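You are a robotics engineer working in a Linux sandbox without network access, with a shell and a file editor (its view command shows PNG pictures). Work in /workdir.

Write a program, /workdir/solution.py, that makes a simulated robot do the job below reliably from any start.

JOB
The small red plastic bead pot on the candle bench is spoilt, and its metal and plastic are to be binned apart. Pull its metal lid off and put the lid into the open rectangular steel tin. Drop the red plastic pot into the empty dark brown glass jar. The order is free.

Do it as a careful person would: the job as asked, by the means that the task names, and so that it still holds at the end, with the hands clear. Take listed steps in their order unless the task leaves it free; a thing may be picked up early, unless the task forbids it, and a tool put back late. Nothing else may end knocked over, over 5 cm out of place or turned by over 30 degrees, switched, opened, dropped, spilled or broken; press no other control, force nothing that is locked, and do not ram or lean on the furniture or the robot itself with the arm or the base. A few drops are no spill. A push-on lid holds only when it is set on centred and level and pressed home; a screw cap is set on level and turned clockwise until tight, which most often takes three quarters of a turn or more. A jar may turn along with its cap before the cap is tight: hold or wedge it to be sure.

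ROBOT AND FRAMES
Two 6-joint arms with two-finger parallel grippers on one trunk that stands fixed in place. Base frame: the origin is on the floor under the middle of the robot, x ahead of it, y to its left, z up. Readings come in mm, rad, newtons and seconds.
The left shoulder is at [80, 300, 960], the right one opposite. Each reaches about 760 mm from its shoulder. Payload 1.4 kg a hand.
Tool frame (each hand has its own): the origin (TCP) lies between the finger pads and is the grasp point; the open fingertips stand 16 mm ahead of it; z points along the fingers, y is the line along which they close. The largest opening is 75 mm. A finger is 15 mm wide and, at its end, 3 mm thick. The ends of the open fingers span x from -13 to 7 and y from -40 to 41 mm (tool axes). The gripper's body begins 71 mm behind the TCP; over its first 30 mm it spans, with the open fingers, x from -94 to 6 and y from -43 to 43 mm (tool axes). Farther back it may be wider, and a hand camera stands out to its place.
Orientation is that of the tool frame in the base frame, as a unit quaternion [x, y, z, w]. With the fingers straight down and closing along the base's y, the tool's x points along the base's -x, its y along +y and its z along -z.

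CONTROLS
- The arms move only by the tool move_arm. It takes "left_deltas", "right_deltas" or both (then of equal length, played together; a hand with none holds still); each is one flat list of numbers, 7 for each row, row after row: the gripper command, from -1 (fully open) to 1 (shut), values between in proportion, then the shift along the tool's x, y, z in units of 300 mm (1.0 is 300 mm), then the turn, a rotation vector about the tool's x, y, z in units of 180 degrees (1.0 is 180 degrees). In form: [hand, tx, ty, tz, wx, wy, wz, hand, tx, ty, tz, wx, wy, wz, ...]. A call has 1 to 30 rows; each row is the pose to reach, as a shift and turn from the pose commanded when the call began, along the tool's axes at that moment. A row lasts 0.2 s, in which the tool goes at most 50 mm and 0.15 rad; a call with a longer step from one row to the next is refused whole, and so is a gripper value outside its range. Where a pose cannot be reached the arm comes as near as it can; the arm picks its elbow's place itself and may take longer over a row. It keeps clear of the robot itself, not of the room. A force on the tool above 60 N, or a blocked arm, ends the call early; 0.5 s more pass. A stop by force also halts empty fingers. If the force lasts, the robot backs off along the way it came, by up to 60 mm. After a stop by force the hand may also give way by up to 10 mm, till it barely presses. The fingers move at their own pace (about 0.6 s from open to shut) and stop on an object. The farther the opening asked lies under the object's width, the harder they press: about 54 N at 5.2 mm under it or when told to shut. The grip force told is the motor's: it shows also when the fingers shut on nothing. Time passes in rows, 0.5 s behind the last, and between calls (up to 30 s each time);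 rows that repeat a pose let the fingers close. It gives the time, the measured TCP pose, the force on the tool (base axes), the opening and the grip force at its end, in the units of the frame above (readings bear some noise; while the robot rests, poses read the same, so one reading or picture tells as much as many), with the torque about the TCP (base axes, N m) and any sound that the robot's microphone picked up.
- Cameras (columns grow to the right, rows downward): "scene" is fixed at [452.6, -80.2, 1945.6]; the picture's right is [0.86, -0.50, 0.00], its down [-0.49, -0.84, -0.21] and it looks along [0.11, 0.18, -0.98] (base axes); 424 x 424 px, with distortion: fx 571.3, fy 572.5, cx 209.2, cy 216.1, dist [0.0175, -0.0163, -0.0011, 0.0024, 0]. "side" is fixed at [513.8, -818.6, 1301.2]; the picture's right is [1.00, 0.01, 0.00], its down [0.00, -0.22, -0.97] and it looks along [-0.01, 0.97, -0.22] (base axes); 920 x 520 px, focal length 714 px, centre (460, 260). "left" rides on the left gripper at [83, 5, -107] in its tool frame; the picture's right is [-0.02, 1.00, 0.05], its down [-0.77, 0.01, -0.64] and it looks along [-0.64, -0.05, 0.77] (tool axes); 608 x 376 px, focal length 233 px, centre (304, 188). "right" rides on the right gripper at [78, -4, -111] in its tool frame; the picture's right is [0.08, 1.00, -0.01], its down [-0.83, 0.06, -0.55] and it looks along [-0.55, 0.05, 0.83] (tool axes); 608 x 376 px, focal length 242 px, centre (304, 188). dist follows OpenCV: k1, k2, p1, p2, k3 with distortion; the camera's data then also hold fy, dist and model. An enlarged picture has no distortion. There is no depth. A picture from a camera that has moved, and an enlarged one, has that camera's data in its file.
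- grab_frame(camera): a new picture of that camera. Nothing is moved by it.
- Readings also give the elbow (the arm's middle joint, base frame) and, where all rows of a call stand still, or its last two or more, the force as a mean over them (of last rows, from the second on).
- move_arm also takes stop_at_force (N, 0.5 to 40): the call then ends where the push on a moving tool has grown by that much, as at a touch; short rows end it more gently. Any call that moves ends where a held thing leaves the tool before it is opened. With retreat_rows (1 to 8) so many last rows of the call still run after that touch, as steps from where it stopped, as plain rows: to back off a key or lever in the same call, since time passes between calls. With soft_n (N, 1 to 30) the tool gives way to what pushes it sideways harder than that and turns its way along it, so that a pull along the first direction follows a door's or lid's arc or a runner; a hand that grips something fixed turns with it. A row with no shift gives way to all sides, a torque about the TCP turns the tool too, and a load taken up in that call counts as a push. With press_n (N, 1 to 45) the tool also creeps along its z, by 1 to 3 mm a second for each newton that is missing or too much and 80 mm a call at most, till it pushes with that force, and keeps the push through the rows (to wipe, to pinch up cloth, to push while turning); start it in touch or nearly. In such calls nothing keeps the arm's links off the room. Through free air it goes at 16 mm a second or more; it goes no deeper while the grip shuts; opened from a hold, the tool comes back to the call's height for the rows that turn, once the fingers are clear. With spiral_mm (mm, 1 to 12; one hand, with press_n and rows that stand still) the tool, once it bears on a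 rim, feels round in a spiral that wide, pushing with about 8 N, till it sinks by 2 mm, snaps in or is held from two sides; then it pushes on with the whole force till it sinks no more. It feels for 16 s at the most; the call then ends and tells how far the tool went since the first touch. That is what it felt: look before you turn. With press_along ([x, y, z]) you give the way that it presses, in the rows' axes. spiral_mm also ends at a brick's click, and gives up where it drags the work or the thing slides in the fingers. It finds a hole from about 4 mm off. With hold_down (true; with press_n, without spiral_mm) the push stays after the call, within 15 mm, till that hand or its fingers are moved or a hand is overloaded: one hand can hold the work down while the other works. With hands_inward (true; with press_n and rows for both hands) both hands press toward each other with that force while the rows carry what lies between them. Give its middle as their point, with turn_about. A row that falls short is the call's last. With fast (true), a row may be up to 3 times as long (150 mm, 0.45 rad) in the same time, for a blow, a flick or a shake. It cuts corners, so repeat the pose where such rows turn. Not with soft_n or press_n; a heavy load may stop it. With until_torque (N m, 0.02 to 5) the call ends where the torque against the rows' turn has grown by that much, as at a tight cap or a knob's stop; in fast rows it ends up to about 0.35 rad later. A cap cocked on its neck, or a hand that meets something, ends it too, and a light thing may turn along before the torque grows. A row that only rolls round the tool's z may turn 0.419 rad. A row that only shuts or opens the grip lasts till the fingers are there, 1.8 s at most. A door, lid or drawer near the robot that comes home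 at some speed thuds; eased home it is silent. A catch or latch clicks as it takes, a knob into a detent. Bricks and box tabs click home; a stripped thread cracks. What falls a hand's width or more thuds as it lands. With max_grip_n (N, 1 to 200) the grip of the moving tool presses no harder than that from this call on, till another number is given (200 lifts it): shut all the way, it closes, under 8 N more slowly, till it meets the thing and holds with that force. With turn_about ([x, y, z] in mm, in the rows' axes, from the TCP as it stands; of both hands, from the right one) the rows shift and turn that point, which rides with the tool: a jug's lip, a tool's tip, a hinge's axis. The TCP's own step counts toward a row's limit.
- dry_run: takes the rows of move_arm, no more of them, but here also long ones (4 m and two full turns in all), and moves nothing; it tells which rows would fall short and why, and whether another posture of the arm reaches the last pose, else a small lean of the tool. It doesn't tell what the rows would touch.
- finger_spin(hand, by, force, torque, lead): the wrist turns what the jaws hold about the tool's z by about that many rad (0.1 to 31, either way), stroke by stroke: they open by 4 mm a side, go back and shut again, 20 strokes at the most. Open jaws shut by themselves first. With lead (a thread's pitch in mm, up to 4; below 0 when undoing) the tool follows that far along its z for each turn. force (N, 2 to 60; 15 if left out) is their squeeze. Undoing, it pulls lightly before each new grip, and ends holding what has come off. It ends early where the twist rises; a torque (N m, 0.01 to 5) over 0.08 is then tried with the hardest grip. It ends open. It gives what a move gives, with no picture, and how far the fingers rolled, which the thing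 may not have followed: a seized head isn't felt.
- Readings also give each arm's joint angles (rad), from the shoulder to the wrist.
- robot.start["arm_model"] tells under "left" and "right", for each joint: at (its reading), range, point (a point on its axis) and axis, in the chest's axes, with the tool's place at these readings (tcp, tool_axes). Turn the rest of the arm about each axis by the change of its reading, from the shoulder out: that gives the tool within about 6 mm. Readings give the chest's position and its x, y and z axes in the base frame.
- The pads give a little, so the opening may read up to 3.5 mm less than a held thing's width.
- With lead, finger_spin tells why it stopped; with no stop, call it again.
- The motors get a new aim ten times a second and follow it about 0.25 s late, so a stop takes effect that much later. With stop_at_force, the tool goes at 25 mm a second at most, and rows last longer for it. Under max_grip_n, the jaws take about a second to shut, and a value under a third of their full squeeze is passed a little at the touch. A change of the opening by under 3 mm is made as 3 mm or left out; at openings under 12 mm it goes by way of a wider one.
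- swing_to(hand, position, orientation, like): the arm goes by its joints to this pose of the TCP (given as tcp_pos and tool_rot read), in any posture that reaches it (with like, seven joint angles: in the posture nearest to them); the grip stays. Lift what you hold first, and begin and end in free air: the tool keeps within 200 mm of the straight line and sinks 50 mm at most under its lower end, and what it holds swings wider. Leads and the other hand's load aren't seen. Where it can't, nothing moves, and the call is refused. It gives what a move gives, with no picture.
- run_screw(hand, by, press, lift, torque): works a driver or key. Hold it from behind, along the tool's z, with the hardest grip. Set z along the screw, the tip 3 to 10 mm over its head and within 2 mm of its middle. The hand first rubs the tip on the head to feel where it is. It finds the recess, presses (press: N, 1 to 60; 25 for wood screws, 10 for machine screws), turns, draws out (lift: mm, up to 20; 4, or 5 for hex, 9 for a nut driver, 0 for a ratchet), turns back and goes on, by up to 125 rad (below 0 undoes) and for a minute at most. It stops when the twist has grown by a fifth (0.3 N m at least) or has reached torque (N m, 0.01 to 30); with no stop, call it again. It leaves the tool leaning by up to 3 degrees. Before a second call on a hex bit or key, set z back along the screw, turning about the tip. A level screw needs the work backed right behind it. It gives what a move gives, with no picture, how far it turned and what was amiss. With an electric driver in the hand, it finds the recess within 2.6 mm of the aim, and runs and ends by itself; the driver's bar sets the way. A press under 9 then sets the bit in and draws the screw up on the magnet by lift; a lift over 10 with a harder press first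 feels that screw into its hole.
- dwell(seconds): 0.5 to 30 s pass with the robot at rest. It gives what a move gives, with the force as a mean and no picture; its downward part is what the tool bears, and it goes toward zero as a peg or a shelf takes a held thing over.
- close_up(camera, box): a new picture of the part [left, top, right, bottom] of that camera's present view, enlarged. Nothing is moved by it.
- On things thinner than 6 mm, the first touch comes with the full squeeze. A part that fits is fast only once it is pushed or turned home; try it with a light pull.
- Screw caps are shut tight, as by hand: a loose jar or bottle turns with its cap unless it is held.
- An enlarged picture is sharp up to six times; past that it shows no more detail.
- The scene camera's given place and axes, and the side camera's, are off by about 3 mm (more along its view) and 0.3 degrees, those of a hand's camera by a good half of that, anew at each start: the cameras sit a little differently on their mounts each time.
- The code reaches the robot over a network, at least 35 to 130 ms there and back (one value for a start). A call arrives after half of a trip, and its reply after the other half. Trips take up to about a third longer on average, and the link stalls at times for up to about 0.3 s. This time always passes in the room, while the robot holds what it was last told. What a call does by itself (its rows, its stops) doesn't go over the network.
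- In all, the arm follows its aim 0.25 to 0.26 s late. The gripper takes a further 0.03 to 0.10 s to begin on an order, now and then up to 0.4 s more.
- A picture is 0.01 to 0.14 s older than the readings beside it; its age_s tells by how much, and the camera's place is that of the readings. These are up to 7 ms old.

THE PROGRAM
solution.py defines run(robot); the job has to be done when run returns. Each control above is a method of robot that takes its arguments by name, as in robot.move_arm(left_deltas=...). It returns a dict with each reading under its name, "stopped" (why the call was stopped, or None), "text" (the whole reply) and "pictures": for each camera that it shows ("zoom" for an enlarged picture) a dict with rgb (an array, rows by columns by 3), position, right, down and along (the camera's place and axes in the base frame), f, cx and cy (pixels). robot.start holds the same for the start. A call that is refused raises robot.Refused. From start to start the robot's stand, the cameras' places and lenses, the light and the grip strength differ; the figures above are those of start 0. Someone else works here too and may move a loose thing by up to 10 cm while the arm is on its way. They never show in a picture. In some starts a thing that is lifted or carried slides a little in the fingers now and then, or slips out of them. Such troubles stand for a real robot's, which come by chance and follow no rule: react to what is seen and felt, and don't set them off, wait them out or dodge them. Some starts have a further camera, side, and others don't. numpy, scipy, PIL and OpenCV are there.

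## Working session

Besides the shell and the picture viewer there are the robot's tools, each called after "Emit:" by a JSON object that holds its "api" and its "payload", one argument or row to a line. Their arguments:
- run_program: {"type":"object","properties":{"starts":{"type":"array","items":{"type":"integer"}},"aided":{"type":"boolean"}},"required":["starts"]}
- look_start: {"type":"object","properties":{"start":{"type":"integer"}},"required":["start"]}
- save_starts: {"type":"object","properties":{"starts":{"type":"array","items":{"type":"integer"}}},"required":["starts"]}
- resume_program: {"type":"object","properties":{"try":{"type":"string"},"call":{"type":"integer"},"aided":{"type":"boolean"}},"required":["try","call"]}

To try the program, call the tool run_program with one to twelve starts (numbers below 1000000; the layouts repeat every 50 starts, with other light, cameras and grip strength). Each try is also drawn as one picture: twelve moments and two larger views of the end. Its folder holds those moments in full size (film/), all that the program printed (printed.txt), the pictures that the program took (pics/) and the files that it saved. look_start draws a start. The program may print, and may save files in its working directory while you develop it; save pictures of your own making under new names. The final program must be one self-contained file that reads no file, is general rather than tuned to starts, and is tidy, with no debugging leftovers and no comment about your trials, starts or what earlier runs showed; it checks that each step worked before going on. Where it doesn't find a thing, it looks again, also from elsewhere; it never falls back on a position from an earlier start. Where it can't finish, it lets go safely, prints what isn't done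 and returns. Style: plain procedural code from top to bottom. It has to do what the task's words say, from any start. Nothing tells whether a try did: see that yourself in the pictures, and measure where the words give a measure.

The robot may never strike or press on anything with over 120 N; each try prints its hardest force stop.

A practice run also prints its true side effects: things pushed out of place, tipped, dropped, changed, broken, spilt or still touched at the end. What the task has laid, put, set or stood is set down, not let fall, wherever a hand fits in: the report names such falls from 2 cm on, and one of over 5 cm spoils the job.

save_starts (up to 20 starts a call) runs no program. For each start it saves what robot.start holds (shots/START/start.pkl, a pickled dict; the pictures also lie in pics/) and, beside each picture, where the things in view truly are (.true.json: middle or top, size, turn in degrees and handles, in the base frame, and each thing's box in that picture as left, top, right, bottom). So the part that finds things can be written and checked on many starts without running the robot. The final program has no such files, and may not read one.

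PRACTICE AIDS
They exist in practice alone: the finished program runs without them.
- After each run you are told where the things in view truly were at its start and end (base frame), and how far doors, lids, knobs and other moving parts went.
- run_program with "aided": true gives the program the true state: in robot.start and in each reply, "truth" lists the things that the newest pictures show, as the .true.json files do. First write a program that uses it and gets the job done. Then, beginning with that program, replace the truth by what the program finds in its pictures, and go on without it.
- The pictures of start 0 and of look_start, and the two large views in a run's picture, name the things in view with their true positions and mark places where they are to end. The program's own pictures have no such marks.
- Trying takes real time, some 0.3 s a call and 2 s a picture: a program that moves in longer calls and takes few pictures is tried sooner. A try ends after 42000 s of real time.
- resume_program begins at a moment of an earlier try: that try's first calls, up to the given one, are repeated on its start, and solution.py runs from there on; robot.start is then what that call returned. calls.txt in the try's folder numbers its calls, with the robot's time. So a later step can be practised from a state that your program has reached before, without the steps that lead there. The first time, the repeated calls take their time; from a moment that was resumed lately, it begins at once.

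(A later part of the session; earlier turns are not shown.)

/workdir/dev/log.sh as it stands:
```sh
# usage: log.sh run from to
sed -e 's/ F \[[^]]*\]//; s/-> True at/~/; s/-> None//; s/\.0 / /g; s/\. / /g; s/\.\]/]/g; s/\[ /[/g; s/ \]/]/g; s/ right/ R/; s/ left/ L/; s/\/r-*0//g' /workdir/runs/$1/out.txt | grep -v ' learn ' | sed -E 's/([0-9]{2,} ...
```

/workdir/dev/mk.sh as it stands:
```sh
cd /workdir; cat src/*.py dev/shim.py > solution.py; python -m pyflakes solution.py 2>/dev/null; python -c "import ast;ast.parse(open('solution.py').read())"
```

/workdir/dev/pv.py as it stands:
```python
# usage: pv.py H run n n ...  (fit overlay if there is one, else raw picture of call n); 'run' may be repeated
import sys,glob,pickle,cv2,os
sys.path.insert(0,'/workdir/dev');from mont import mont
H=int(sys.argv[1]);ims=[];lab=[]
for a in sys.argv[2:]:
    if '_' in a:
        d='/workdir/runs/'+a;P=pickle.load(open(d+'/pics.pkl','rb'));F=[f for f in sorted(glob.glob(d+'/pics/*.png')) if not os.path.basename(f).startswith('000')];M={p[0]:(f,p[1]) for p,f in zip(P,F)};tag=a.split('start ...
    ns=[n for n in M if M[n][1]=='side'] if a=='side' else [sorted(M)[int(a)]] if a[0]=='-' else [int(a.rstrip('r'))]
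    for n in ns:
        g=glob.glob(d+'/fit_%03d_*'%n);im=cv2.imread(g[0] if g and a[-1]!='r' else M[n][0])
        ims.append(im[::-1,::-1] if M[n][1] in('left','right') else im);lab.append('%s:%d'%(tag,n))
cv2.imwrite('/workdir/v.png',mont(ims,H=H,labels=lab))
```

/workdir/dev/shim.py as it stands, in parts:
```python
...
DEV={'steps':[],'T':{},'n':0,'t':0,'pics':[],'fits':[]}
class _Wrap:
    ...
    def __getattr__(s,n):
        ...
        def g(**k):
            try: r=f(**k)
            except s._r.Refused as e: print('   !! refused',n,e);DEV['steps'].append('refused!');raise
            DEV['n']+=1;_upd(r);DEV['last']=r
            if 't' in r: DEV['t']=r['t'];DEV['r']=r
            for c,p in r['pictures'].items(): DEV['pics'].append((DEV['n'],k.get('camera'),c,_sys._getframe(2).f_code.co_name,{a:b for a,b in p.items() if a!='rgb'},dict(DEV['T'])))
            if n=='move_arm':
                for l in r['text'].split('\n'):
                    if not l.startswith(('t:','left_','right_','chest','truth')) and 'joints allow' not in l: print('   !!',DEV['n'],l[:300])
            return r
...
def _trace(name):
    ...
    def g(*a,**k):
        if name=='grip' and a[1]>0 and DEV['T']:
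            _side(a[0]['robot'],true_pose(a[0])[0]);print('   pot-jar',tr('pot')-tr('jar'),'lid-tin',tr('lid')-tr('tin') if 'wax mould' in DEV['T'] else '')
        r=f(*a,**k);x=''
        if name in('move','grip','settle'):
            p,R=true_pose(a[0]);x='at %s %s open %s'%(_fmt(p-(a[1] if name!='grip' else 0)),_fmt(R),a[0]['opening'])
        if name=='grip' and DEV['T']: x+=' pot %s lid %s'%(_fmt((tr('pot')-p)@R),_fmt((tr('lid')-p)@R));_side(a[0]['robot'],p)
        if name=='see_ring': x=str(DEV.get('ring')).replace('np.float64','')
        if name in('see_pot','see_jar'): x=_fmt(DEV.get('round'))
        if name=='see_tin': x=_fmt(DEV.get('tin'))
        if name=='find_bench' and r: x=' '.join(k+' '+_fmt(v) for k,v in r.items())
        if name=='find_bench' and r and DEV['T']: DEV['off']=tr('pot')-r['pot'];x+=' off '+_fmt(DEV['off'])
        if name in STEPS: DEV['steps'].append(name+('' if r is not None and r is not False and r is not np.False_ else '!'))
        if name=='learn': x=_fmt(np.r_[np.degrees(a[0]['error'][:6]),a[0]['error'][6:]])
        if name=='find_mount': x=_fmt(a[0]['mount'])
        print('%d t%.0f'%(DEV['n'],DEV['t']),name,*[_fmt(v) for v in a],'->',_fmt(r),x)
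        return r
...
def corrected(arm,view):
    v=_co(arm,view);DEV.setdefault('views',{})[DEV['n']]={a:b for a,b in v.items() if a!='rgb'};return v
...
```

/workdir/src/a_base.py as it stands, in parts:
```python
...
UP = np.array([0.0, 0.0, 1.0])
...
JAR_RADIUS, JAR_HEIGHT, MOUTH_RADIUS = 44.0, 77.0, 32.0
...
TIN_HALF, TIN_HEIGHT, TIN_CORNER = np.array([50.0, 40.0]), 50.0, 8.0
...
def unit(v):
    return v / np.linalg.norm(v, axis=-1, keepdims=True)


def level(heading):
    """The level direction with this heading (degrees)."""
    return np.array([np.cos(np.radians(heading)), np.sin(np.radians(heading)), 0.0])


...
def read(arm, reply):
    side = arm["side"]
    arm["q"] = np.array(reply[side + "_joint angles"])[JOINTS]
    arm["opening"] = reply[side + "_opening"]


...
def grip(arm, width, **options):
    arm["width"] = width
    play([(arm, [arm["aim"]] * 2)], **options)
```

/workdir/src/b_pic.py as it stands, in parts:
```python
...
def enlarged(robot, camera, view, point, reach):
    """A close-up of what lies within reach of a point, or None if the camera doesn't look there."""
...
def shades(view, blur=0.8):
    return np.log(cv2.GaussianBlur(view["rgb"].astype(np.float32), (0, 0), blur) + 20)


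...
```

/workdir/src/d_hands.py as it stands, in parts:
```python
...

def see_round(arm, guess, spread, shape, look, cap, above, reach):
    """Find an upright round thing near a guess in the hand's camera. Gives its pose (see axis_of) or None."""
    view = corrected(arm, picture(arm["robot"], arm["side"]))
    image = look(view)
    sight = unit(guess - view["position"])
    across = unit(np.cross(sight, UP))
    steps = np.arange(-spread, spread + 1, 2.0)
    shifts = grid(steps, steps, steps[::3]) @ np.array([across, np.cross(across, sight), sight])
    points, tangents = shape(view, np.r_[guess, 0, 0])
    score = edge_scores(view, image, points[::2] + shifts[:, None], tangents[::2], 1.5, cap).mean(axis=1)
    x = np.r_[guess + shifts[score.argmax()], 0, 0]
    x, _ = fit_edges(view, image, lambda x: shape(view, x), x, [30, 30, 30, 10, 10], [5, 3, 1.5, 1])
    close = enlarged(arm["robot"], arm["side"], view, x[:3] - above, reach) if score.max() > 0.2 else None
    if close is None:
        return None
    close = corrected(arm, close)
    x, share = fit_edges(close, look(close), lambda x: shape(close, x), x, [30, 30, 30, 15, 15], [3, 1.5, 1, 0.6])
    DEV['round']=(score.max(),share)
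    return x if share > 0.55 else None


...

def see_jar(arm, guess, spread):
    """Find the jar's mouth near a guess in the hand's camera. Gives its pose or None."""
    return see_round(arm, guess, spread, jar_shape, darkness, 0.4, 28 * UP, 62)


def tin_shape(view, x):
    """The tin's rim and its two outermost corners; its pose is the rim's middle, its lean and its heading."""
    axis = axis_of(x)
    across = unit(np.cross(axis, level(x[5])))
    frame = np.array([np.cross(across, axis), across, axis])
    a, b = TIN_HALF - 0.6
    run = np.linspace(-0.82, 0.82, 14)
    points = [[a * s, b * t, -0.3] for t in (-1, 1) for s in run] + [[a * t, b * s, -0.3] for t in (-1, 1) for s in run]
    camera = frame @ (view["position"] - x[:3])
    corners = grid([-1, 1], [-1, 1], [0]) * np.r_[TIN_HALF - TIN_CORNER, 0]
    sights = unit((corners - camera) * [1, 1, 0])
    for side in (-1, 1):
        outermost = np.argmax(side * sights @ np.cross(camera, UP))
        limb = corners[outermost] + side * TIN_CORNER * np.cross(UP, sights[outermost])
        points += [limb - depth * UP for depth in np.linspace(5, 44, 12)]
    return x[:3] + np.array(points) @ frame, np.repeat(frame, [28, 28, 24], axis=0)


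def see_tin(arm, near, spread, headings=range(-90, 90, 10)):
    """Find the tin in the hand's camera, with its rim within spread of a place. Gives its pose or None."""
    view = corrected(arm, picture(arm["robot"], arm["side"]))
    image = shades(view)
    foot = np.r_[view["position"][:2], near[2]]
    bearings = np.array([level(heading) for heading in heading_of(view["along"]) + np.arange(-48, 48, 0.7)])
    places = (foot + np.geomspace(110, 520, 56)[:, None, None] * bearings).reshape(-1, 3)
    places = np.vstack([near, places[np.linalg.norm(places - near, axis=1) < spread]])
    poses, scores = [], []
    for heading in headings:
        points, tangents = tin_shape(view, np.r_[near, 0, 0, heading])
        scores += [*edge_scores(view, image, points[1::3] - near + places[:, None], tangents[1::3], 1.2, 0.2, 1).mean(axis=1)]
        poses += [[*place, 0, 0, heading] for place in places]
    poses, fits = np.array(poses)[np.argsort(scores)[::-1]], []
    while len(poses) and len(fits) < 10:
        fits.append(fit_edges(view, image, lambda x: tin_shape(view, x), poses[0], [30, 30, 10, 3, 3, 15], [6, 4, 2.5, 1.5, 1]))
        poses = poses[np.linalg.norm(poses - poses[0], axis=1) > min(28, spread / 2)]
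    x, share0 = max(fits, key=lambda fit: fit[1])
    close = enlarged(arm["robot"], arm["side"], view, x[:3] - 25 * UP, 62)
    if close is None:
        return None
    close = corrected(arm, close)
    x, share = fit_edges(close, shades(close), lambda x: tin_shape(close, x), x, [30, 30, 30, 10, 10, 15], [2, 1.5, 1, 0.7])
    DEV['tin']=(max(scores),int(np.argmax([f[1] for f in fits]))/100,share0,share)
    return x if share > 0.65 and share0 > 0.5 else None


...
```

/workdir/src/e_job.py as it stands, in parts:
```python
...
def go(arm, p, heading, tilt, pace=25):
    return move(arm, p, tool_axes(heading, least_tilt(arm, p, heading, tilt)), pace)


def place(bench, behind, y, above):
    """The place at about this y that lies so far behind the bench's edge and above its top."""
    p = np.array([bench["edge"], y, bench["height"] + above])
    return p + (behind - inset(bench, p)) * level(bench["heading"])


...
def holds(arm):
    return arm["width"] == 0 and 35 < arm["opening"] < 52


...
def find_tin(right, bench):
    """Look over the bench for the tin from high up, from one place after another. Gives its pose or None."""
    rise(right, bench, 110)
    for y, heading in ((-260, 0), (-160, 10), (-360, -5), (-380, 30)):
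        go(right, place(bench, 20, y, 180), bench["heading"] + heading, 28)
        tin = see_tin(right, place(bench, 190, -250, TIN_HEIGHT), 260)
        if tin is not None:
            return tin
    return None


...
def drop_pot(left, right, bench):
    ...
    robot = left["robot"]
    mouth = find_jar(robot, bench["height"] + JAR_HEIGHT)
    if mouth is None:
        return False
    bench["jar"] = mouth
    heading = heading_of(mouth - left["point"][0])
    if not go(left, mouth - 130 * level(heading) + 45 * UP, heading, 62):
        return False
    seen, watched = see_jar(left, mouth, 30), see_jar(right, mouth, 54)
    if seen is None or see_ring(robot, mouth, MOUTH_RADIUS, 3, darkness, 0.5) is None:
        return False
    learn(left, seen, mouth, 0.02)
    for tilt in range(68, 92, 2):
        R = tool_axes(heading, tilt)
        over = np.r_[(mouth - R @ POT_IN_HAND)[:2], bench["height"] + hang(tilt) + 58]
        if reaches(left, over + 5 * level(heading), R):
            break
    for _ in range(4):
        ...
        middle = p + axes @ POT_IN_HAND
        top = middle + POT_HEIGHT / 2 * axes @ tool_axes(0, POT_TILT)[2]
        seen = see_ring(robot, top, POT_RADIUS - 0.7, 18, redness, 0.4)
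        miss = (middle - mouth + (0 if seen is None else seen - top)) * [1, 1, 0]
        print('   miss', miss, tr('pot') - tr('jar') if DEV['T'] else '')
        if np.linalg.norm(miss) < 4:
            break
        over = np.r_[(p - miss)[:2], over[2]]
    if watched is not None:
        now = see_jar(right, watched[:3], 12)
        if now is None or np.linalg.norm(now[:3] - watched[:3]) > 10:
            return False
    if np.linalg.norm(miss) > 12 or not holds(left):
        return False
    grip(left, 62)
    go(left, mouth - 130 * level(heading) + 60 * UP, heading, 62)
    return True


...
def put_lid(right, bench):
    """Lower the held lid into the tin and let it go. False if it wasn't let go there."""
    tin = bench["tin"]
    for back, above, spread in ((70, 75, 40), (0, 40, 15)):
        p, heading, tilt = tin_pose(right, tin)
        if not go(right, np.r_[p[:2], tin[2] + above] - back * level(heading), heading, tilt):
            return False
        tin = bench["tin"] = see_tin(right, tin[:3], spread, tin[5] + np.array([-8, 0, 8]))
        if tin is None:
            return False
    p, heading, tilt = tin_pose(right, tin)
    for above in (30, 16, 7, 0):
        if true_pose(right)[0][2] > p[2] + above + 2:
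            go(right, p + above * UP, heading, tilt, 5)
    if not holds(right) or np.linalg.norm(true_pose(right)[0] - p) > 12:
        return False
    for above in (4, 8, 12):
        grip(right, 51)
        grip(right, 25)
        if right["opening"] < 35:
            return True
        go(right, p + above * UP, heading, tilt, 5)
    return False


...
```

View /workdir/v.png

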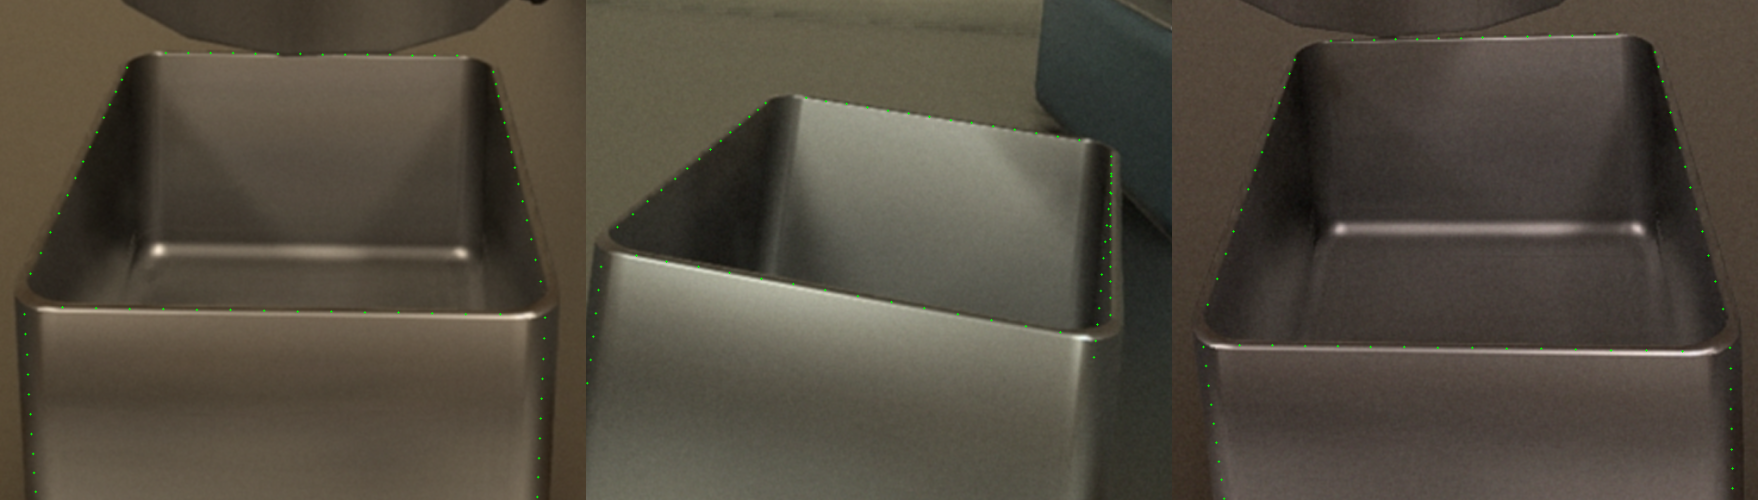

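```bash
cd /workdir && python - <<'E'
s=open('src/d_hands.py').read()
s=s.replace("a, b = TIN_HALF - 0.6","a, b = TIN_HALF - [1.0, 1.8]")
s=s.replace('''    poses, scores = [], []
''','''    if spread < 60:
        places = np.vstack([places + above * UP for above in (-6, 0, 6)])
    poses, scores = [], []
''')
s=s.replace("min(28, spread / 2)","min(28, spread / 3)")
s=s.replace("def see_round(arm, guess, spread, shape, look, cap, above, reach):","def see_round(arm, guess, spread, shape, look, cap, above, reach, least=0.55):")
s=s.replace("return x if share > 0.55 else None","return x if share > least else None")
s=s.replace("def see_jar(arm, guess, spread):","def see_jar(arm, guess, spread, least=0.6):").replace("28 * UP, 62)","28 * UP, 62, least)")
s=s.replace('''def tin_shape''','''def watch(arm, point):
    """The fine pattern that a resting hand's camera sees round a point, as a unit vector."""
    view = corrected(arm, arm["robot"].start["pictures"][arm["side"]])
    close = enlarged(arm["robot"], arm["side"], view, point, 36)
    return unit(np.clip(shades(close, 3) - shades(close, 12), -0.08, 0.08).ravel())


def tin_shape''')
open('src/d_hands.py','w').write(s)
s=open('src/e_job.py').read()
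s=s.replace("place(bench, 20, y, 180), bench[\"heading\"] + heading, 28)","place(bench, 30, y, 215), bench[\"heading\"] + heading, 45)")
s=s.replace('''    seen, watched = see_jar(left, mouth, 30), see_jar(right, mouth, 54)
''','''    seen, aside = see_jar(left, mouth, 30), see_jar(right, mouth, 54, 0.3)
    belly = (mouth if aside is None else aside[:3]) - 0.6 * JAR_HEIGHT * UP
    before = watch(right, belly)
''')
a=s.index("    if watched is not None:");b=s.index("    grip(left, 62)")
s=s[:a]+'''    same = watch(right, belly) @ before
    print('   same', same)
    if np.linalg.norm(miss) > 12 or not holds(left) or same < 0.5:
        return False
'''+s[b:]
s=s.replace('''((70, 75, 40), (0, 40, 15))''','((90, 90, 45), (30, 62, 20))').replace("back * level(heading), heading, tilt):","back * level(heading), heading, max(tilt, 50)):")
s=s.replace("go(right, p + above * UP, heading, tilt, 5)\n    if not holds","go(right, p + above * UP, heading, tilt, 5 + above / 4)\n    if not holds")
open('src/e_job.py','w').write(s)
s=open('dev/shim.py').read()
s=s.replace("if name=='grip' and a[1]>0 and DEV['T']:","if name=='grip' and a[1]>40 and DEV['T']:")
s=s.replace("""print('   !!',DEV['n'],l[:300])""","""print('   !!',DEV['n'],l[:300]);DEV['steps']+=[] if 'heard' in l else [l[:40]+'!']""")
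open('dev/shim.py','w').write(s)
E
sh dev/mk.sh; grep -h '!!' runs/014*/out.txt | sed -E 's/[0-9]+//g' | sort | uniq -c
```

```text
      8    !!  heard: pop
      6    !!  heard: thud
```

Emit:
{"api": "run_program", "payload": {
  "starts": [1109,2227,3316,4421,5511,6613,7714,8815]
}}

```text
start 1109: the program ran to its end; ended at 95 s after 95 calls; force stops 0; side effects: none; picture: runs/015_start1109/film.png
truly, at the start (base frame, mm): pot of beads middle [555.0, -118.0, 911.0], turned 11.0 degrees; empty candle jar middle [752.0, 19.0, 929.0], turned -17.0 degrees; wax block middle [588.0, 180.0, 912.0], turned -93.0 degrees; bead pot lid middle [555.0, -118.0, 936.0], turned 11.0 degrees; grimy ring middle [593.0, -464.0, 893.0], turned -52.0 degrees; wax mould middle [674.0, -280.0, 916.0], turned 15.0 degrees; wax blocks drawer middle [677.0, -101.0, 675.0], slid to 0.0 (shut 0.0, open 400.0); wicks drawer middle [717.0, 434.0, 675.0], slid to 0.0 (shut 0.0, open 400.0); ultrasonic cleaner start key middle [776.0, -518.0, 923.0], slid to -0.0 (shut 0.0, open 2.0); wax melter tap middle [788.0, 395.0, 1074.0], turned to 0.0 degrees (shut 0.0, open 90.0)
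truly, at the end (base frame, mm): pot of beads middle [750.0, 7.0, 919.0], turned 29.0 degrees; empty candle jar middle [755.0, 15.0, 929.0], turned -17.0 degrees; wax block middle [588.0, 180.0, 912.0], turned -93.0 degrees; grimy ring middle [593.0, -464.0, 893.0], turned -52.0 degrees; bead pot lid middle [666.0, -281.0, 900.0], turned -28.0 degrees; wax mould middle [674.0, -280.0, 916.0], turned 15.0 degrees; wax melter tap middle [788.0, 395.0, 1074.0], turned to 0.0 degrees (shut 0.0, open 90.0); wax melter temperature dial middle [836.0, 360.0, 981.0], turned to 0.0 degrees (shut 0.0, open 180.0); ultrasonic cleaner start key middle [776.0, -518.0, 923.0], slid to -0.0 (shut 0.0, open 2.0); wicks drawer middle [717.0, 434.0, 675.0], slid to 0.0 (shut 0.0, open 400.0); wax melter middle [880.0, 416.0, 1026.0], turned -94.0 degrees
truly, parts that move: wax blocks drawer slides from 0 (shut) to 400 (open) mm: 0 at the start, 0 to 0 on the way, 0 at the end; wicks drawer slides from 0 (shut) to 400 (open) mm: 0 at the start, 0 to 0 on the way, 0 at the end; ultrasonic cleaner start key slides from 0 (shut) to 2 (open) mm: -0 at the start, -0 to -0 on the way, -0 at the end; wax melter tap turns from 0 (shut) to 90 (open) degrees: 0 at the start, 0 to 0 on the way, 0 at the end; wax melter temperature dial turns from 0 (shut) to 180 (open) degrees: 0 at the start, 0 to 0 on the way, 0 at the end; wax melter lid turns from 0 (shut) to 100 (open) degrees: -0 at the start, -0 to -0 on the way, -0 at the end; scent oils drawer slides from 0 (shut) to 400 (open) mm: 0 at the start, 0 to 0 on the way, 0 at the end

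start 2227: the program ran to its end; ended at 89 s after 96 calls; force stops 0; side effects: none; picture: runs/015_start2227/film.png
truly, at the start (base frame, mm): pot of beads middle [524.0, -215.0, 914.0], turned 0.0 degrees; empty candle jar middle [721.0, -61.0, 933.0], turned -7.0 degrees; bead pot lid middle [524.0, -215.0, 939.0], turned 0.0 degrees; grimy ring middle [543.0, -485.0, 897.0], turned -32.0 degrees; wax mould middle [649.0, -369.0, 919.0], turned 9.0 degrees; wax block middle [591.0, 69.0, 917.0], turned -68.0 degrees; wax blocks drawer middle [655.0, -193.0, 679.0], slid to 0.0 (shut 0.0, open 400.0); wicks drawer middle [720.0, 340.0, 679.0], slid to 0.0 (shut 0.0, open 400.0); wax melter tap middle [790.0, 298.0, 1078.0], turned to 0.0 degrees (shut 0.0, open 90.0)
truly, at the end (base frame, mm): pot of beads middle [728.0, -71.0, 920.0], turned -3.0 degrees; empty candle jar middle [721.0, -62.0, 933.0], turned -8.0 degrees; grimy ring middle [543.0, -485.0, 897.0], turned -32.0 degrees; bead pot lid middle [631.0, -372.0, 903.0], turned -41.0 degrees; wax mould middle [649.0, -369.0, 919.0], turned 9.0 degrees; wax block middle [591.0, 69.0, 917.0], turned -68.0 degrees; wax melter tap middle [790.0, 298.0, 1078.0], turned to 0.0 degrees (shut 0.0, open 90.0); wax melter temperature dial middle [835.0, 260.0, 984.0], turned to 0.0 degrees (shut 0.0, open 180.0); wicks drawer middle [720.0, 340.0, 679.0], slid to 0.0 (shut 0.0, open 400.0); wax melter middle [882.0, 315.0, 1029.0], turned -97.0 degrees; wax blocks drawer middle [655.0, -193.0, 679.0], slid to 0.0 (shut 0.0, open 400.0); ultrasonic cleaner start key middle [735.0, -614.0, 926.0], slid to -0.0 (shut 0.0, open 2.0)
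truly, parts that move: wax blocks drawer slides from 0 (shut) to 400 (open) mm: 0 at the start, 0 to 0 on the way, 0 at the end; wicks drawer slides from 0 (shut) to 400 (open) mm: 0 at the start, 0 to 0 on the way, 0 at the end; wax melter tap turns from 0 (shut) to 90 (open) degrees: 0 at the start, 0 to 0 on the way, 0 at the end; ultrasonic cleaner start key slides from 0 (shut) to 2 (open) mm: -0 at the start, -0 to -0 on the way, -0 at the end; wax melter temperature dial turns from 0 (shut) to 180 (open) degrees: 0 at the start, 0 to 0 on the way, 0 at the end; wax melter lid turns from 0 (shut) to 100 (open) degrees: -0 at the start, -0 to -0 on the way, -0 at the end
find_bench!

start 3316: the program ran to its end; ended at 94 s after 93 calls; force stops 0; side effects: none; picture: runs/015_start3316/film.png
truly, at the start (base frame, mm): pot of beads middle [556.0, -139.0, 929.0], turned -8.0 degrees; empty candle jar middle [722.0, 35.0, 948.0], turned -7.0 degrees; grimy ring middle [616.0, -366.0, 912.0], turned -2.0 degrees; bead pot lid middle [556.0, -139.0, 954.0], turned -8.0 degrees; wax block middle [630.0, 95.0, 931.0], turned -107.0 degrees; wax mould middle [726.0, -289.0, 934.0], turned -17.0 degrees; wicks drawer middle [658.0, 437.0, 694.0], slid to 0.0 (shut 0.0, open 400.0); wax blocks drawer middle [682.0, -99.0, 694.0], slid to 0.0 (shut 0.0, open 400.0); wax melter tap middle [734.0, 407.0, 1093.0], turned to 0.0 degrees (shut 0.0, open 90.0); wax melter temperature dial middle [785.0, 378.0, 999.0], turned to 0.0 degrees (shut 0.0, open 180.0)
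truly, at the end (base frame, mm): pot of beads middle [718.0, 48.0, 935.0], turned 149.0 degrees; empty candle jar middle [721.0, 36.0, 948.0], turned -7.0 degrees; grimy ring middle [616.0, -366.0, 912.0], turned -2.0 degrees; wax mould middle [724.0, -291.0, 934.0], turned -15.0 degrees; bead pot lid middle [722.0, -291.0, 918.0], turned -85.0 degrees; wax melter tap middle [734.0, 407.0, 1093.0], turned to 0.0 degrees (shut 0.0, open 90.0); wax block middle [630.0, 95.0, 931.0], turned -107.0 degrees; wax melter temperature dial middle [785.0, 378.0, 999.0], turned to 0.0 degrees (shut 0.0, open 180.0); ultrasonic cleaner start key middle [831.0, -501.0, 941.0], slid to -0.0 (shut 0.0, open 2.0); wicks drawer middle [658.0, 437.0, 694.0], slid to 0.0 (shut 0.0, open 400.0); wax melter middle [822.0, 439.0, 1044.0], turned -87.0 degrees
truly, parts that move: wicks drawer slides from 0 (shut) to 400 (open) mm: 0 at the start, 0 to 0 on the way, 0 at the end; wax blocks drawer slides from 0 (shut) to 400 (open) mm: 0 at the start, 0 to 0 on the way, 0 at the end; wax melter tap turns from 0 (shut) to 90 (open) degrees: 0 at the start, 0 to 0 on the way, 0 at the end; wax melter temperature dial turns from 0 (shut) to 180 (open) degrees: 0 at the start, 0 to 0 on the way, 0 at the end; ultrasonic cleaner start key slides from 0 (shut) to 2 (open) mm: -0 at the start, -0 to -0 on the way, -0 at the end; scent oils drawer slides from 0 (shut) to 400 (open) mm: 0 at the start, 0 to 0 on the way, 0 at the end

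start 4421: the program ran to its end; ended at 91 s after 93 calls; force stops 0; side effects: none; picture: runs/015_start4421/film.png
truly, at the start (base frame, mm): pot of beads middle [512.0, -177.0, 922.0], turned 12.0 degrees; empty candle jar middle [702.0, -20.0, 940.0], turned -20.0 degrees; bead pot lid middle [512.0, -177.0, 947.0], turned 12.0 degrees; wax mould middle [631.0, -306.0, 927.0], turned 1.0 degrees; wax block middle [634.0, 64.0, 925.0], turned -58.0 degrees; wicks drawer middle [674.0, 377.0, 686.0], slid to 0.0 (shut 0.0, open 400.0); grimy ring middle [621.0, -479.0, 904.0], turned 46.0 degrees; wax melter tap middle [745.0, 339.0, 1085.0], turned to 0.0 degrees (shut 0.0, open 90.0); wax melter temperature dial middle [792.0, 303.0, 992.0], turned to 0.0 degrees (shut 0.0, open 180.0); wax blocks drawer middle [633.0, -158.0, 686.0], slid to 0.0 (shut 0.0, open 400.0)
truly, at the end (base frame, mm): pot of beads middle [713.0, -26.0, 930.0], turned 109.0 degrees; empty candle jar middle [706.0, -19.0, 940.0], turned -21.0 degrees; wax mould middle [631.0, -305.0, 927.0], turned 0.0 degrees; bead pot lid middle [634.0, -303.0, 911.0], turned -40.0 degrees; wax melter tap middle [745.0, 339.0, 1085.0], turned to 0.0 degrees (shut 0.0, open 90.0); grimy ring middle [621.0, -479.0, 904.0], turned 46.0 degrees; wax block middle [634.0, 64.0, 925.0], turned -58.0 degrees; wax melter temperature dial middle [792.0, 303.0, 992.0], turned to 0.0 degrees (shut 0.0, open 180.0); wicks drawer middle [674.0, 377.0, 686.0], slid to 0.0 (shut 0.0, open 400.0); ultrasonic cleaner start key middle [733.0, -575.0, 934.0], slid to -0.0 (shut 0.0, open 2.0); wax melter middle [837.0, 360.0, 1037.0], turned -94.0 degrees
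truly, parts that move: wicks drawer slides from 0 (shut) to 400 (open) mm: 0 at the start, 0 to 0 on the way, 0 at the end; wax melter tap turns from 0 (shut) to 90 (open) degrees: 0 at the start, 0 to 0 on the way, 0 at the end; wax melter temperature dial turns from 0 (shut) to 180 (open) degrees: 0 at the start, 0 to 0 on the way, 0 at the end; wax blocks drawer slides from 0 (shut) to 400 (open) mm: 0 at the start, 0 to 0 on the way, 0 at the end; ultrasonic cleaner start key slides from 0 (shut) to 2 (open) mm: -0 at the start, -0 to -0 on the way, -0 at the end; wax melter lid turns from 0 (shut) to 100 (open) degrees: -0 at the start, -0 to -0 on the way, -0 at the end

start 5511: the program ran to its end; ended at 137 s after 119 calls; force stops 0; side effects: bead jar/cap is still touched; picture: runs/015_start5511/film.png
truly, at the start (base frame, mm): pot of beads middle [528.0, -138.0, 922.0], turned -19.0 degrees; empty candle jar middle [742.0, 5.0, 940.0], turned 4.0 degrees; grimy ring middle [569.0, -369.0, 904.0], turned 48.0 degrees; bead pot lid middle [528.0, -138.0, 947.0], turned -19.0 degrees; wax block middle [591.0, 106.0, 926.0], turned -87.0 degrees; wax mould middle [679.0, -290.0, 927.0], turned -7.0 degrees; wax blocks drawer middle [658.0, -124.0, 686.0], slid to 0.0 (shut 0.0, open 400.0); wicks drawer middle [722.0, 409.0, 686.0], slid to 0.0 (shut 0.0, open 400.0); ultrasonic cleaner start key middle [738.0, -545.0, 934.0], slid to -0.0 (shut 0.0, open 2.0); wax melter tap middle [791.0, 367.0, 1085.0], turned to 0.0 degrees (shut 0.0, open 90.0)
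truly, at the end (base frame, mm): pot of beads middle [750.0, 3.0, 930.0], turned 0.0 degrees; empty candle jar middle [742.0, 5.0, 940.0], turned 4.0 degrees; bead pot lid middle [410.0, -319.0, 1012.0], turned -71.0 degrees; grimy ring middle [569.0, -369.0, 904.0], turned 48.0 degrees; wax block middle [591.0, 106.0, 926.0], turned -87.0 degrees; wax mould middle [666.0, -285.0, 927.0], turned -11.0 degrees; wax melter tap middle [791.0, 367.0, 1085.0], turned to 0.0 degrees (shut 0.0, open 90.0); wax melter temperature dial middle [837.0, 329.0, 992.0], turned to 0.0 degrees (shut 0.0, open 180.0); ultrasonic cleaner start key middle [738.0, -545.0, 934.0], slid to -0.0 (shut 0.0, open 2.0)
truly, parts that move: wax blocks drawer slides from 0 (shut) to 400 (open) mm: 0 at the start, 0 to 0 on the way, 0 at the end; wicks drawer slides from 0 (shut) to 400 (open) mm: 0 at the start, 0 to 0 on the way, 0 at the end; ultrasonic cleaner start key slides from 0 (shut) to 2 (open) mm: -0 at the start, -0 to -0 on the way, -0 at the end; wax melter tap turns from 0 (shut) to 90 (open) degrees: 0 at the start, 0 to 0 on the way, 0 at the end; wax melter temperature dial turns from 0 (shut) to 180 (open) degrees: 0 at the start, 0 to 0 on the way, 0 at the end; wax melter lid turns from 0 (shut) to 100 (open) degrees: -0 at the start, -0 to -0 on the way, -0 at the end
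put_lid! put_lid! put_lid!

start 6613: the program ran to its end; ended at 95 s after 106 calls; force stops 0; side effects: none; picture: runs/015_start6613/film.png
truly, at the start (base frame, mm): pot of beads middle [490.0, -180.0, 926.0], turned 6.0 degrees; empty candle jar middle [678.0, -10.0, 945.0], turned 8.0 degrees; bead pot lid middle [490.0, -180.0, 952.0], turned 6.0 degrees; grimy ring middle [503.0, -436.0, 909.0], turned 19.0 degrees; wax block middle [621.0, 169.0, 929.0], turned -113.0 degrees; wax mould middle [623.0, -307.0, 931.0], turned -1.0 degrees; wicks drawer middle [660.0, 398.0, 691.0], slid to 0.0 (shut 0.0, open 400.0); wax melter tap middle [731.0, 359.0, 1090.0], turned to 0.0 degrees (shut 0.0, open 90.0); wax melter temperature dial middle [778.0, 323.0, 996.0], turned to 0.0 degrees (shut 0.0, open 180.0); wax blocks drawer middle [617.0, -137.0, 691.0], slid to 0.0 (shut 0.0, open 400.0)
truly, at the end (base frame, mm): pot of beads middle [685.0, 11.0, 932.0], turned -103.0 degrees; empty candle jar middle [685.0, -6.0, 945.0], turned 5.0 degrees; grimy ring middle [503.0, -436.0, 909.0], turned 19.0 degrees; wax block middle [621.0, 169.0, 929.0], turned -113.0 degrees; wax mould middle [623.0, -307.0, 931.0], turned -1.0 degrees; bead pot lid middle [622.0, -308.0, 915.0], turned -49.0 degrees; wax melter tap middle [731.0, 359.0, 1090.0], turned to 0.0 degrees (shut 0.0, open 90.0); wax melter temperature dial middle [778.0, 323.0, 996.0], turned to 0.0 degrees (shut 0.0, open 180.0); wicks drawer middle [660.0, 398.0, 691.0], slid to 0.0 (shut 0.0, open 400.0); ultrasonic cleaner start key middle [715.0, -555.0, 938.0], slid to -0.0 (shut 0.0, open 2.0); wax melter middle [823.0, 380.0, 1041.0], turned -95.0 degrees
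truly, parts that move: wicks drawer slides from 0 (shut) to 400 (open) mm: 0 at the start, 0 to 0 on the way, 0 at the end; wax melter tap turns from 0 (shut) to 90 (open) degrees: 0 at the start, 0 to 0 on the way, 0 at the end; wax melter temperature dial turns from 0 (shut) to 180 (open) degrees: 0 at the start, 0 to 0 on the way, 0 at the end; wax blocks drawer slides from 0 (shut) to 400 (open) mm: 0 at the start, 0 to 0 on the way, 0 at the end; ultrasonic cleaner start key slides from 0 (shut) to 2 (open) mm: -0 at the start, -0 to -0 on the way, -0 at the end; scent oils drawer slides from 0 (shut) to 400 (open) mm: 0 at the start, 0 to 0 on the way, 0 at the end

start 7714: the program ran to its end; ended at 91 s after 95 calls; force stops 0; side effects: none; picture: runs/015_start7714/film.png
truly, at the start (base frame, mm): pot of beads middle [548.0, -126.0, 913.0], turned 14.0 degrees; empty candle jar middle [713.0, 40.0, 931.0], turned -14.0 degrees; wax block middle [595.0, 192.0, 914.0], turned -111.0 degrees; bead pot lid middle [548.0, -126.0, 938.0], turned 14.0 degrees; wax mould middle [688.0, -249.0, 918.0], turned -12.0 degrees; wicks drawer middle [651.0, 446.0, 677.0], slid to 0.0 (shut 0.0, open 400.0); wax melter tap middle [725.0, 415.0, 1076.0], turned to 0.0 degrees (shut 0.0, open 90.0); wax blocks drawer middle [663.0, -90.0, 677.0], slid to 0.0 (shut 0.0, open 400.0); wax melter temperature dial middle [776.0, 384.0, 983.0], turned to 0.0 degrees (shut 0.0, open 180.0)
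truly, at the end (base frame, mm): pot of beads middle [702.0, 37.0, 921.0], turned -4.0 degrees; empty candle jar middle [706.0, 43.0, 931.0], turned -12.0 degrees; wax block middle [595.0, 192.0, 914.0], turned -111.0 degrees; grimy ring middle [650.0, -419.0, 896.0], turned 56.0 degrees; bead pot lid middle [675.0, -246.0, 902.0], turned -57.0 degrees; wax mould middle [688.0, -249.0, 918.0], turned -11.0 degrees; wax melter tap middle [725.0, 415.0, 1076.0], turned to 0.0 degrees (shut 0.0, open 90.0); wax melter temperature dial middle [776.0, 384.0, 983.0], turned to 0.0 degrees (shut 0.0, open 180.0); ultrasonic cleaner start key middle [803.0, -495.0, 925.0], slid to -0.0 (shut 0.0, open 2.0); wicks drawer middle [651.0, 446.0, 677.0], slid to 0.0 (shut 0.0, open 400.0); wax melter middle [815.0, 445.0, 1028.0], turned -89.0 degrees
truly, parts that move: wicks drawer slides from 0 (shut) to 400 (open) mm: 0 at the start, 0 to 0 on the way, 0 at the end; wax melter tap turns from 0 (shut) to 90 (open) degrees: 0 at the start, 0 to 0 on the way, 0 at the end; wax blocks drawer slides from 0 (shut) to 400 (open) mm: 0 at the start, 0 to 0 on the way, 0 at the end; wax melter temperature dial turns from 0 (shut) to 180 (open) degrees: 0 at the start, 0 to 0 on the way, 0 at the end; ultrasonic cleaner start key slides from 0 (shut) to 2 (open) mm: -0 at the start, -0 to -0 on the way, -0 at the end

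start 8815: the program ran to its end; ended at 86 s after 89 calls; force stops 0; side effects: none; picture: runs/015_start8815/film.png
truly, at the start (base frame, mm): pot of beads middle [548.0, -122.0, 920.0], turned 21.0 degrees; empty candle jar middle [721.0, 65.0, 938.0], turned -13.0 degrees; wax block middle [575.0, 147.0, 922.0], turned -26.0 degrees; bead pot lid middle [548.0, -122.0, 945.0], turned 21.0 degrees; grimy ring middle [665.0, -351.0, 902.0], turned 50.0 degrees; wax mould middle [707.0, -252.0, 925.0], turned -3.0 degrees; wicks drawer middle [621.0, 471.0, 684.0], slid to 0.0 (shut 0.0, open 400.0); wax melter temperature dial middle [750.0, 419.0, 990.0], turned to 0.0 degrees (shut 0.0, open 180.0); wax melter tap middle [697.0, 445.0, 1083.0], turned to 0.0 degrees (shut 0.0, open 90.0); wax blocks drawer middle [675.0, -63.0, 684.0], slid to 0.0 (shut 0.0, open 400.0)
truly, at the end (base frame, mm): pot of beads middle [712.0, 67.0, 927.0], turned 20.0 degrees; empty candle jar middle [720.0, 65.0, 938.0], turned -13.0 degrees; grimy ring middle [665.0, -351.0, 902.0], turned 50.0 degrees; wax block middle [575.0, 147.0, 922.0], turned -26.0 degrees; bead pot lid middle [700.0, -254.0, 909.0], turned -48.0 degrees; wax mould middle [707.0, -252.0, 925.0], turned -3.0 degrees; wax melter tap middle [697.0, 445.0, 1083.0], turned to 0.0 degrees (shut 0.0, open 90.0); wax melter temperature dial middle [750.0, 419.0, 990.0], turned to 0.0 degrees (shut 0.0, open 180.0); ultrasonic cleaner start key middle [846.0, -456.0, 932.0], slid to -0.0 (shut 0.0, open 2.0); wicks drawer middle [621.0, 471.0, 684.0], slid to 0.0 (shut 0.0, open 400.0)
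truly, parts that move: wicks drawer slides from 0 (shut) to 400 (open) mm: 0 at the start, 0 to 0 on the way, 0 at the end; wax melter temperature dial turns from 0 (shut) to 180 (open) degrees: 0 at the start, 0 to 0 on the way, 0 at the end; wax melter tap turns from 0 (shut) to 90 (open) degrees: 0 at the start, 0 to 0 on the way, 0 at the end; wax blocks drawer slides from 0 (shut) to 400 (open) mm: 0 at the start, 0 to 0 on the way, 0 at the end; ultrasonic cleaner start key slides from 0 (shut) to 2 (open) mm: -0 at the start, -0 to -0 on the way, -0 at the end; scent oils drawer slides from 0 (shut) to 400 (open) mm: 0 at the start, 0 to 0 on the way, 0 at the end
```

```bash
cd /workdir && sh dev/log.sh 015_start5511 | awk '/drop_pot/{f=1} f' | grep -v tin_pose | cut -c1-130 | head -30; grep -h same runs/015*/out.txt | cut -c8-13 | tr '\n' ' '; echo; sh dev/log.sh 015_start2227 0 14 | cut -c1-110
```

```text
77 t74 drop_pot L R {} -> True 
78 t78 move L [475 331 1015] h-0/t35 25 ~ [1.8 0.7 3] h0/t36 open 61.9
81 t80 move R [605 -276 1034] h-7/t50 25 ~ [0.5 -1 -0.1] h-7/t50 open 44.8
83 t80 see_tin R [698 -288 944] 45 [74 82 90] -> [701 -313 939 1.3 -1.5 90] (0.51, 0.09, 0.61, 0.68)
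84 t82 move R [668 -313 1001] h1/t50 25 ~ [-1.9 -1.2 3.4] h0/t50 open 44.8
86 t82 see_tin R [701 -313 939] 20 [82 90 98] -> [678 -311 947 2 2 84] (0.38, 0.01, 0.62, 0.70)
87 t85 move R [669 -310 968] h-5/t45 12.50 ~ [1.6 1.2 2.8] h-5/t45 open 44.8
88 t86 move R [669 -310 954] h-5/t43 9.00 ~ [1.9 0.4 4.1] h-5/t44 open 44.8
89 t87 move R [669 -310 945] h-5/t43 6.75 ~ [5.7 0.6 13] h-6/t46 open 44.8
90 t89 move R [669 -310 938] h-5/t41 5.00 ~ [8.4 1.3 18] h-5/t44 open 44.8
90 t89 put_lid R {} -> False 
91 t91 move R [579 -302 1037] h-5/t50 25 ~ [-0.5 -1.1 -6.4] h-6/t49 open 44.8
93 t91 see_tin R [678 -311 947] 45 [76 84 92]  (0.46, 0.02, 0.50, 0.88)
93 t91 put_lid R {} -> False 
94 t94 move R [493 -260 1110] h-6/t45 25 ~ [-1.4 0.5 -6.4] h-6/t44 open 44.8
96 t94 see_tin R [653 -267 945] 260 -> [673 -291 943 1.1 2.1 -8.9] (0.84, 0.00, 0.57, 0.94)
96 t94 find_tin R {} -> [673 -291 943 1.1 2.1 -8.9] 
97 t97 move R [564 -274 1033] h-9/t50 25 ~ [-2.6 -1.2 -9.5] h-9/t48/r-1 open 44.8
99 t97 see_tin R [673 -291 943] 45 [-16 -8.9 -0.9] -> [671 -295 943 1.2 2.5 -9.3] (0.83, 0.02, 0.81, 1.00)
100 t99 move R [622 -287 1005] h-9/t50 25 ~ [-0.9 0.6 -5.1] h-9/t49 open 44.8
102 t99 see_tin R [671 -295 943] 20 [-17 -9.3 -1.3] -> [689 -292 937 -2 4.5 -11] (0.85, 0.07, 0.88, 0.76)
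103 t101 move R [670 -288 957] h-11/t45 12.50 ~ [-3.1 0.4 -0.3] h-11/t45 open 44.8
104 t102 move R [670 -288 943] h-11/t43 9.00 ~ [0.7 1.2 2] h-12/t43 open 44.8
105 t104 move R [670 -288 934] h-11/t41 6.75 ~ [1.9 0.8 1] h-11/t41 open 44.8
106 t105 move R [670 -288 927] h-11/t41 5.00 ~ [-1.3 -0.3 0.4] h-12/t41 open 44.8
107 t112 grip R 51  at [668 -287 927] h-12/t41 open 44.8
108 t113 grip R 25  at [668 -287 928] h-12/t41 open 44.8
109 t114 move R [670 -288 931] h-11/t41 5 ~ [-1.7 -0.5 0.2] h-12/t41 open 44.8
110 t120 grip R 51  at [667 -289 927] h-12/t40 open 45.2
111 t122 grip R 25  at [667 -289 928] h-12/t40 open 44.8
 0.945  0.951  0.969  0.963  0.965  0.954  0.958  0.958 
2 t0 see_ring  [726 -54 960] 32.00 20  0.55 100 -> [720 -54 964] (np.float32(0.85), (0.79))
4 t0 find_bench   
4 t0 find_mount L  [-1.9 -2.9 -0.7]
5 t2 move L [386 299 990] ~ [0.4 -0.6 -0.9] h-1/t-0 open 75.0
6 t3 anchor L  
6 t3 find_mount R  [2.7 -0.7 -1.6]
7 t5 move R [386 -302 989] ~ [0.2 -0.2 -1.2] h-0/t-0 open 75.0
8 t6 anchor R  
10 t6 see_ring  [723 -57 960] 32.00 20  0.55 100 -> [720 -54 963] (np.float32(0.88), (0.81))
13 t6 see_ring  [522 -210 936] 22.20 20  0.65 100 -> [523 -209 952] (np.float32(0.83), (0.85))
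14 t6 find_bench  -> {} heading -7.50 edge 491.00 jar [720 -54 963] height 894.49 pot [523 -209 914]
```

```bash
cd /workdir && grep -h see_tin runs/015*/out.txt | sed -E 's/.*\] ([0-9]+) .*->/\1/; s/^.*\] 260 ->/260/' | cut -c1-100; grep see_tin runs/015_start5511/out.txt | head -1 | cut -c1-10; python dev/pv.py 300 015_start5511 19r 20 83 86 93 102 && echo ok
```

```text
260 [ 674.3 -287.1 953. -1.9 -0.2 14.7] (0.65, 0.00, 0.80, 0.79)
45 [ 675.6 -282.3 951.4 2. 1.1 14.7] (0.86, 0.01, 0.70, 0.79)
20 [ 673. -279.5 952. -0. 0.7 14.8] (0.85, 0.01, 0.78, 0.95)
260 [ 644.4 -367.8 946. -0.8 0.2 9.7] (0.70, 0.00, 0.70, 0.79)
45 [ 647.2 -360.4 942.3 0.3 1.5 10.5] (0.77, 0.00, 0.70, 0.93)
20 [ 647.4 -361.5 943. 0.1 1.3 10.5] (0.83, 0.09, 0.79, 0.91)
260 [ 740.6 -292.6 941.2 -0.3 -1.9 -11.8] (0.85, 0.00, 0.51, 0.74)
45 [ 751.7 -293.2 937.2 -2.1 1.7 -15.7] (0.97, 0.06, 0.93, 0.74)
20 [ 729.9 -291.7 947.1 0.6 1.8 -17.3] (0.74, 0.03, 0.89, 0.91)
260 [ 631.8 -307.8 944.3 0.5 2.4 1.5] (0.74, 0.00, 0.61, 0.79)
45 [ 627.1 -303.7 948.1 0.8 1.7 1.2] (0.80, 0.01, 0.79, 0.90)
20 [ 627.3 -303.1 948.1 0.8 1.5 1.3] (0.82, 0.01, 0.84, 0.89)
260 None (0.72, 0.05, 0.47, 0.56)
260 [ 698.2 -288.5 944. 1.1 2. 82.6] (0.66, 0.06, 0.57, 0.70)
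45 [ 701.7 -313.6 939.6 1.3 -1.5 90.6] (0.51, 0.09, 0.61, 0.68)
20 [ 678.6 -311.3 947.6 2. 2. 84.6] (0.38, 0.01, 0.62, 0.70)
45 None (0.46, 0.02, 0.50, 0.88)
260 [ 673.1 -291.8 943.5 1.1 2.1 -8.9] (0.84, 0.00, 0.57, 0.94)
45 [ 671.9 -295.5 943.4 1.2 2.5 -9.3] (0.83, 0.02, 0.81, 1.00)
20 [ 689.2 -292.5 937.1 -2. 4.5 -11.5] (0.85, 0.07, 0.88, 0.76)
260 None (0.65, 0.00, 0.47, 0.74)
260 [ 617.9 -305.5 961.5 -2. -0.5 -2.1] (0.69, 0.00, 0.75, 0.76)
45 [ 623.5 -302.3 959.2 3.3 1.2 -1.1] (0.82, 0.00, 0.71, 0.70)
20 [ 618. -304.6 959.2 -0. 1. -1.2] (0.85, 0.01, 0.78, 0.90)
260 [ 689.7 -257.1 939.5 0.7 1.6 -10.3] (0.71, 0.00, 0.86, 0.91)
45 [ 688.2 -253.8 944.2 0.5 1.1 -12.1] (0.86, 0.09, 0.78, 0.90)
20 [ 687.6 -257.9 943.6 -0. 1.4 -12.3] (0.75, 0.08, 0.84, 0.91)
260 [ 714.4 -256.8 950.1 0.9 1.4 -2.1] (0.71, 0.00, 0.75, 0.89)
45 [ 714.6 -251.7 954.1 0.5 1.5 -3.2] (0.83, 0.00, 0.80, 0.94)
20 [ 713.4 -252. 953.1 0.5 1.7 -3.2] (0.82, 0.02, 0.89, 0.91)
20 t15 see
ok
```

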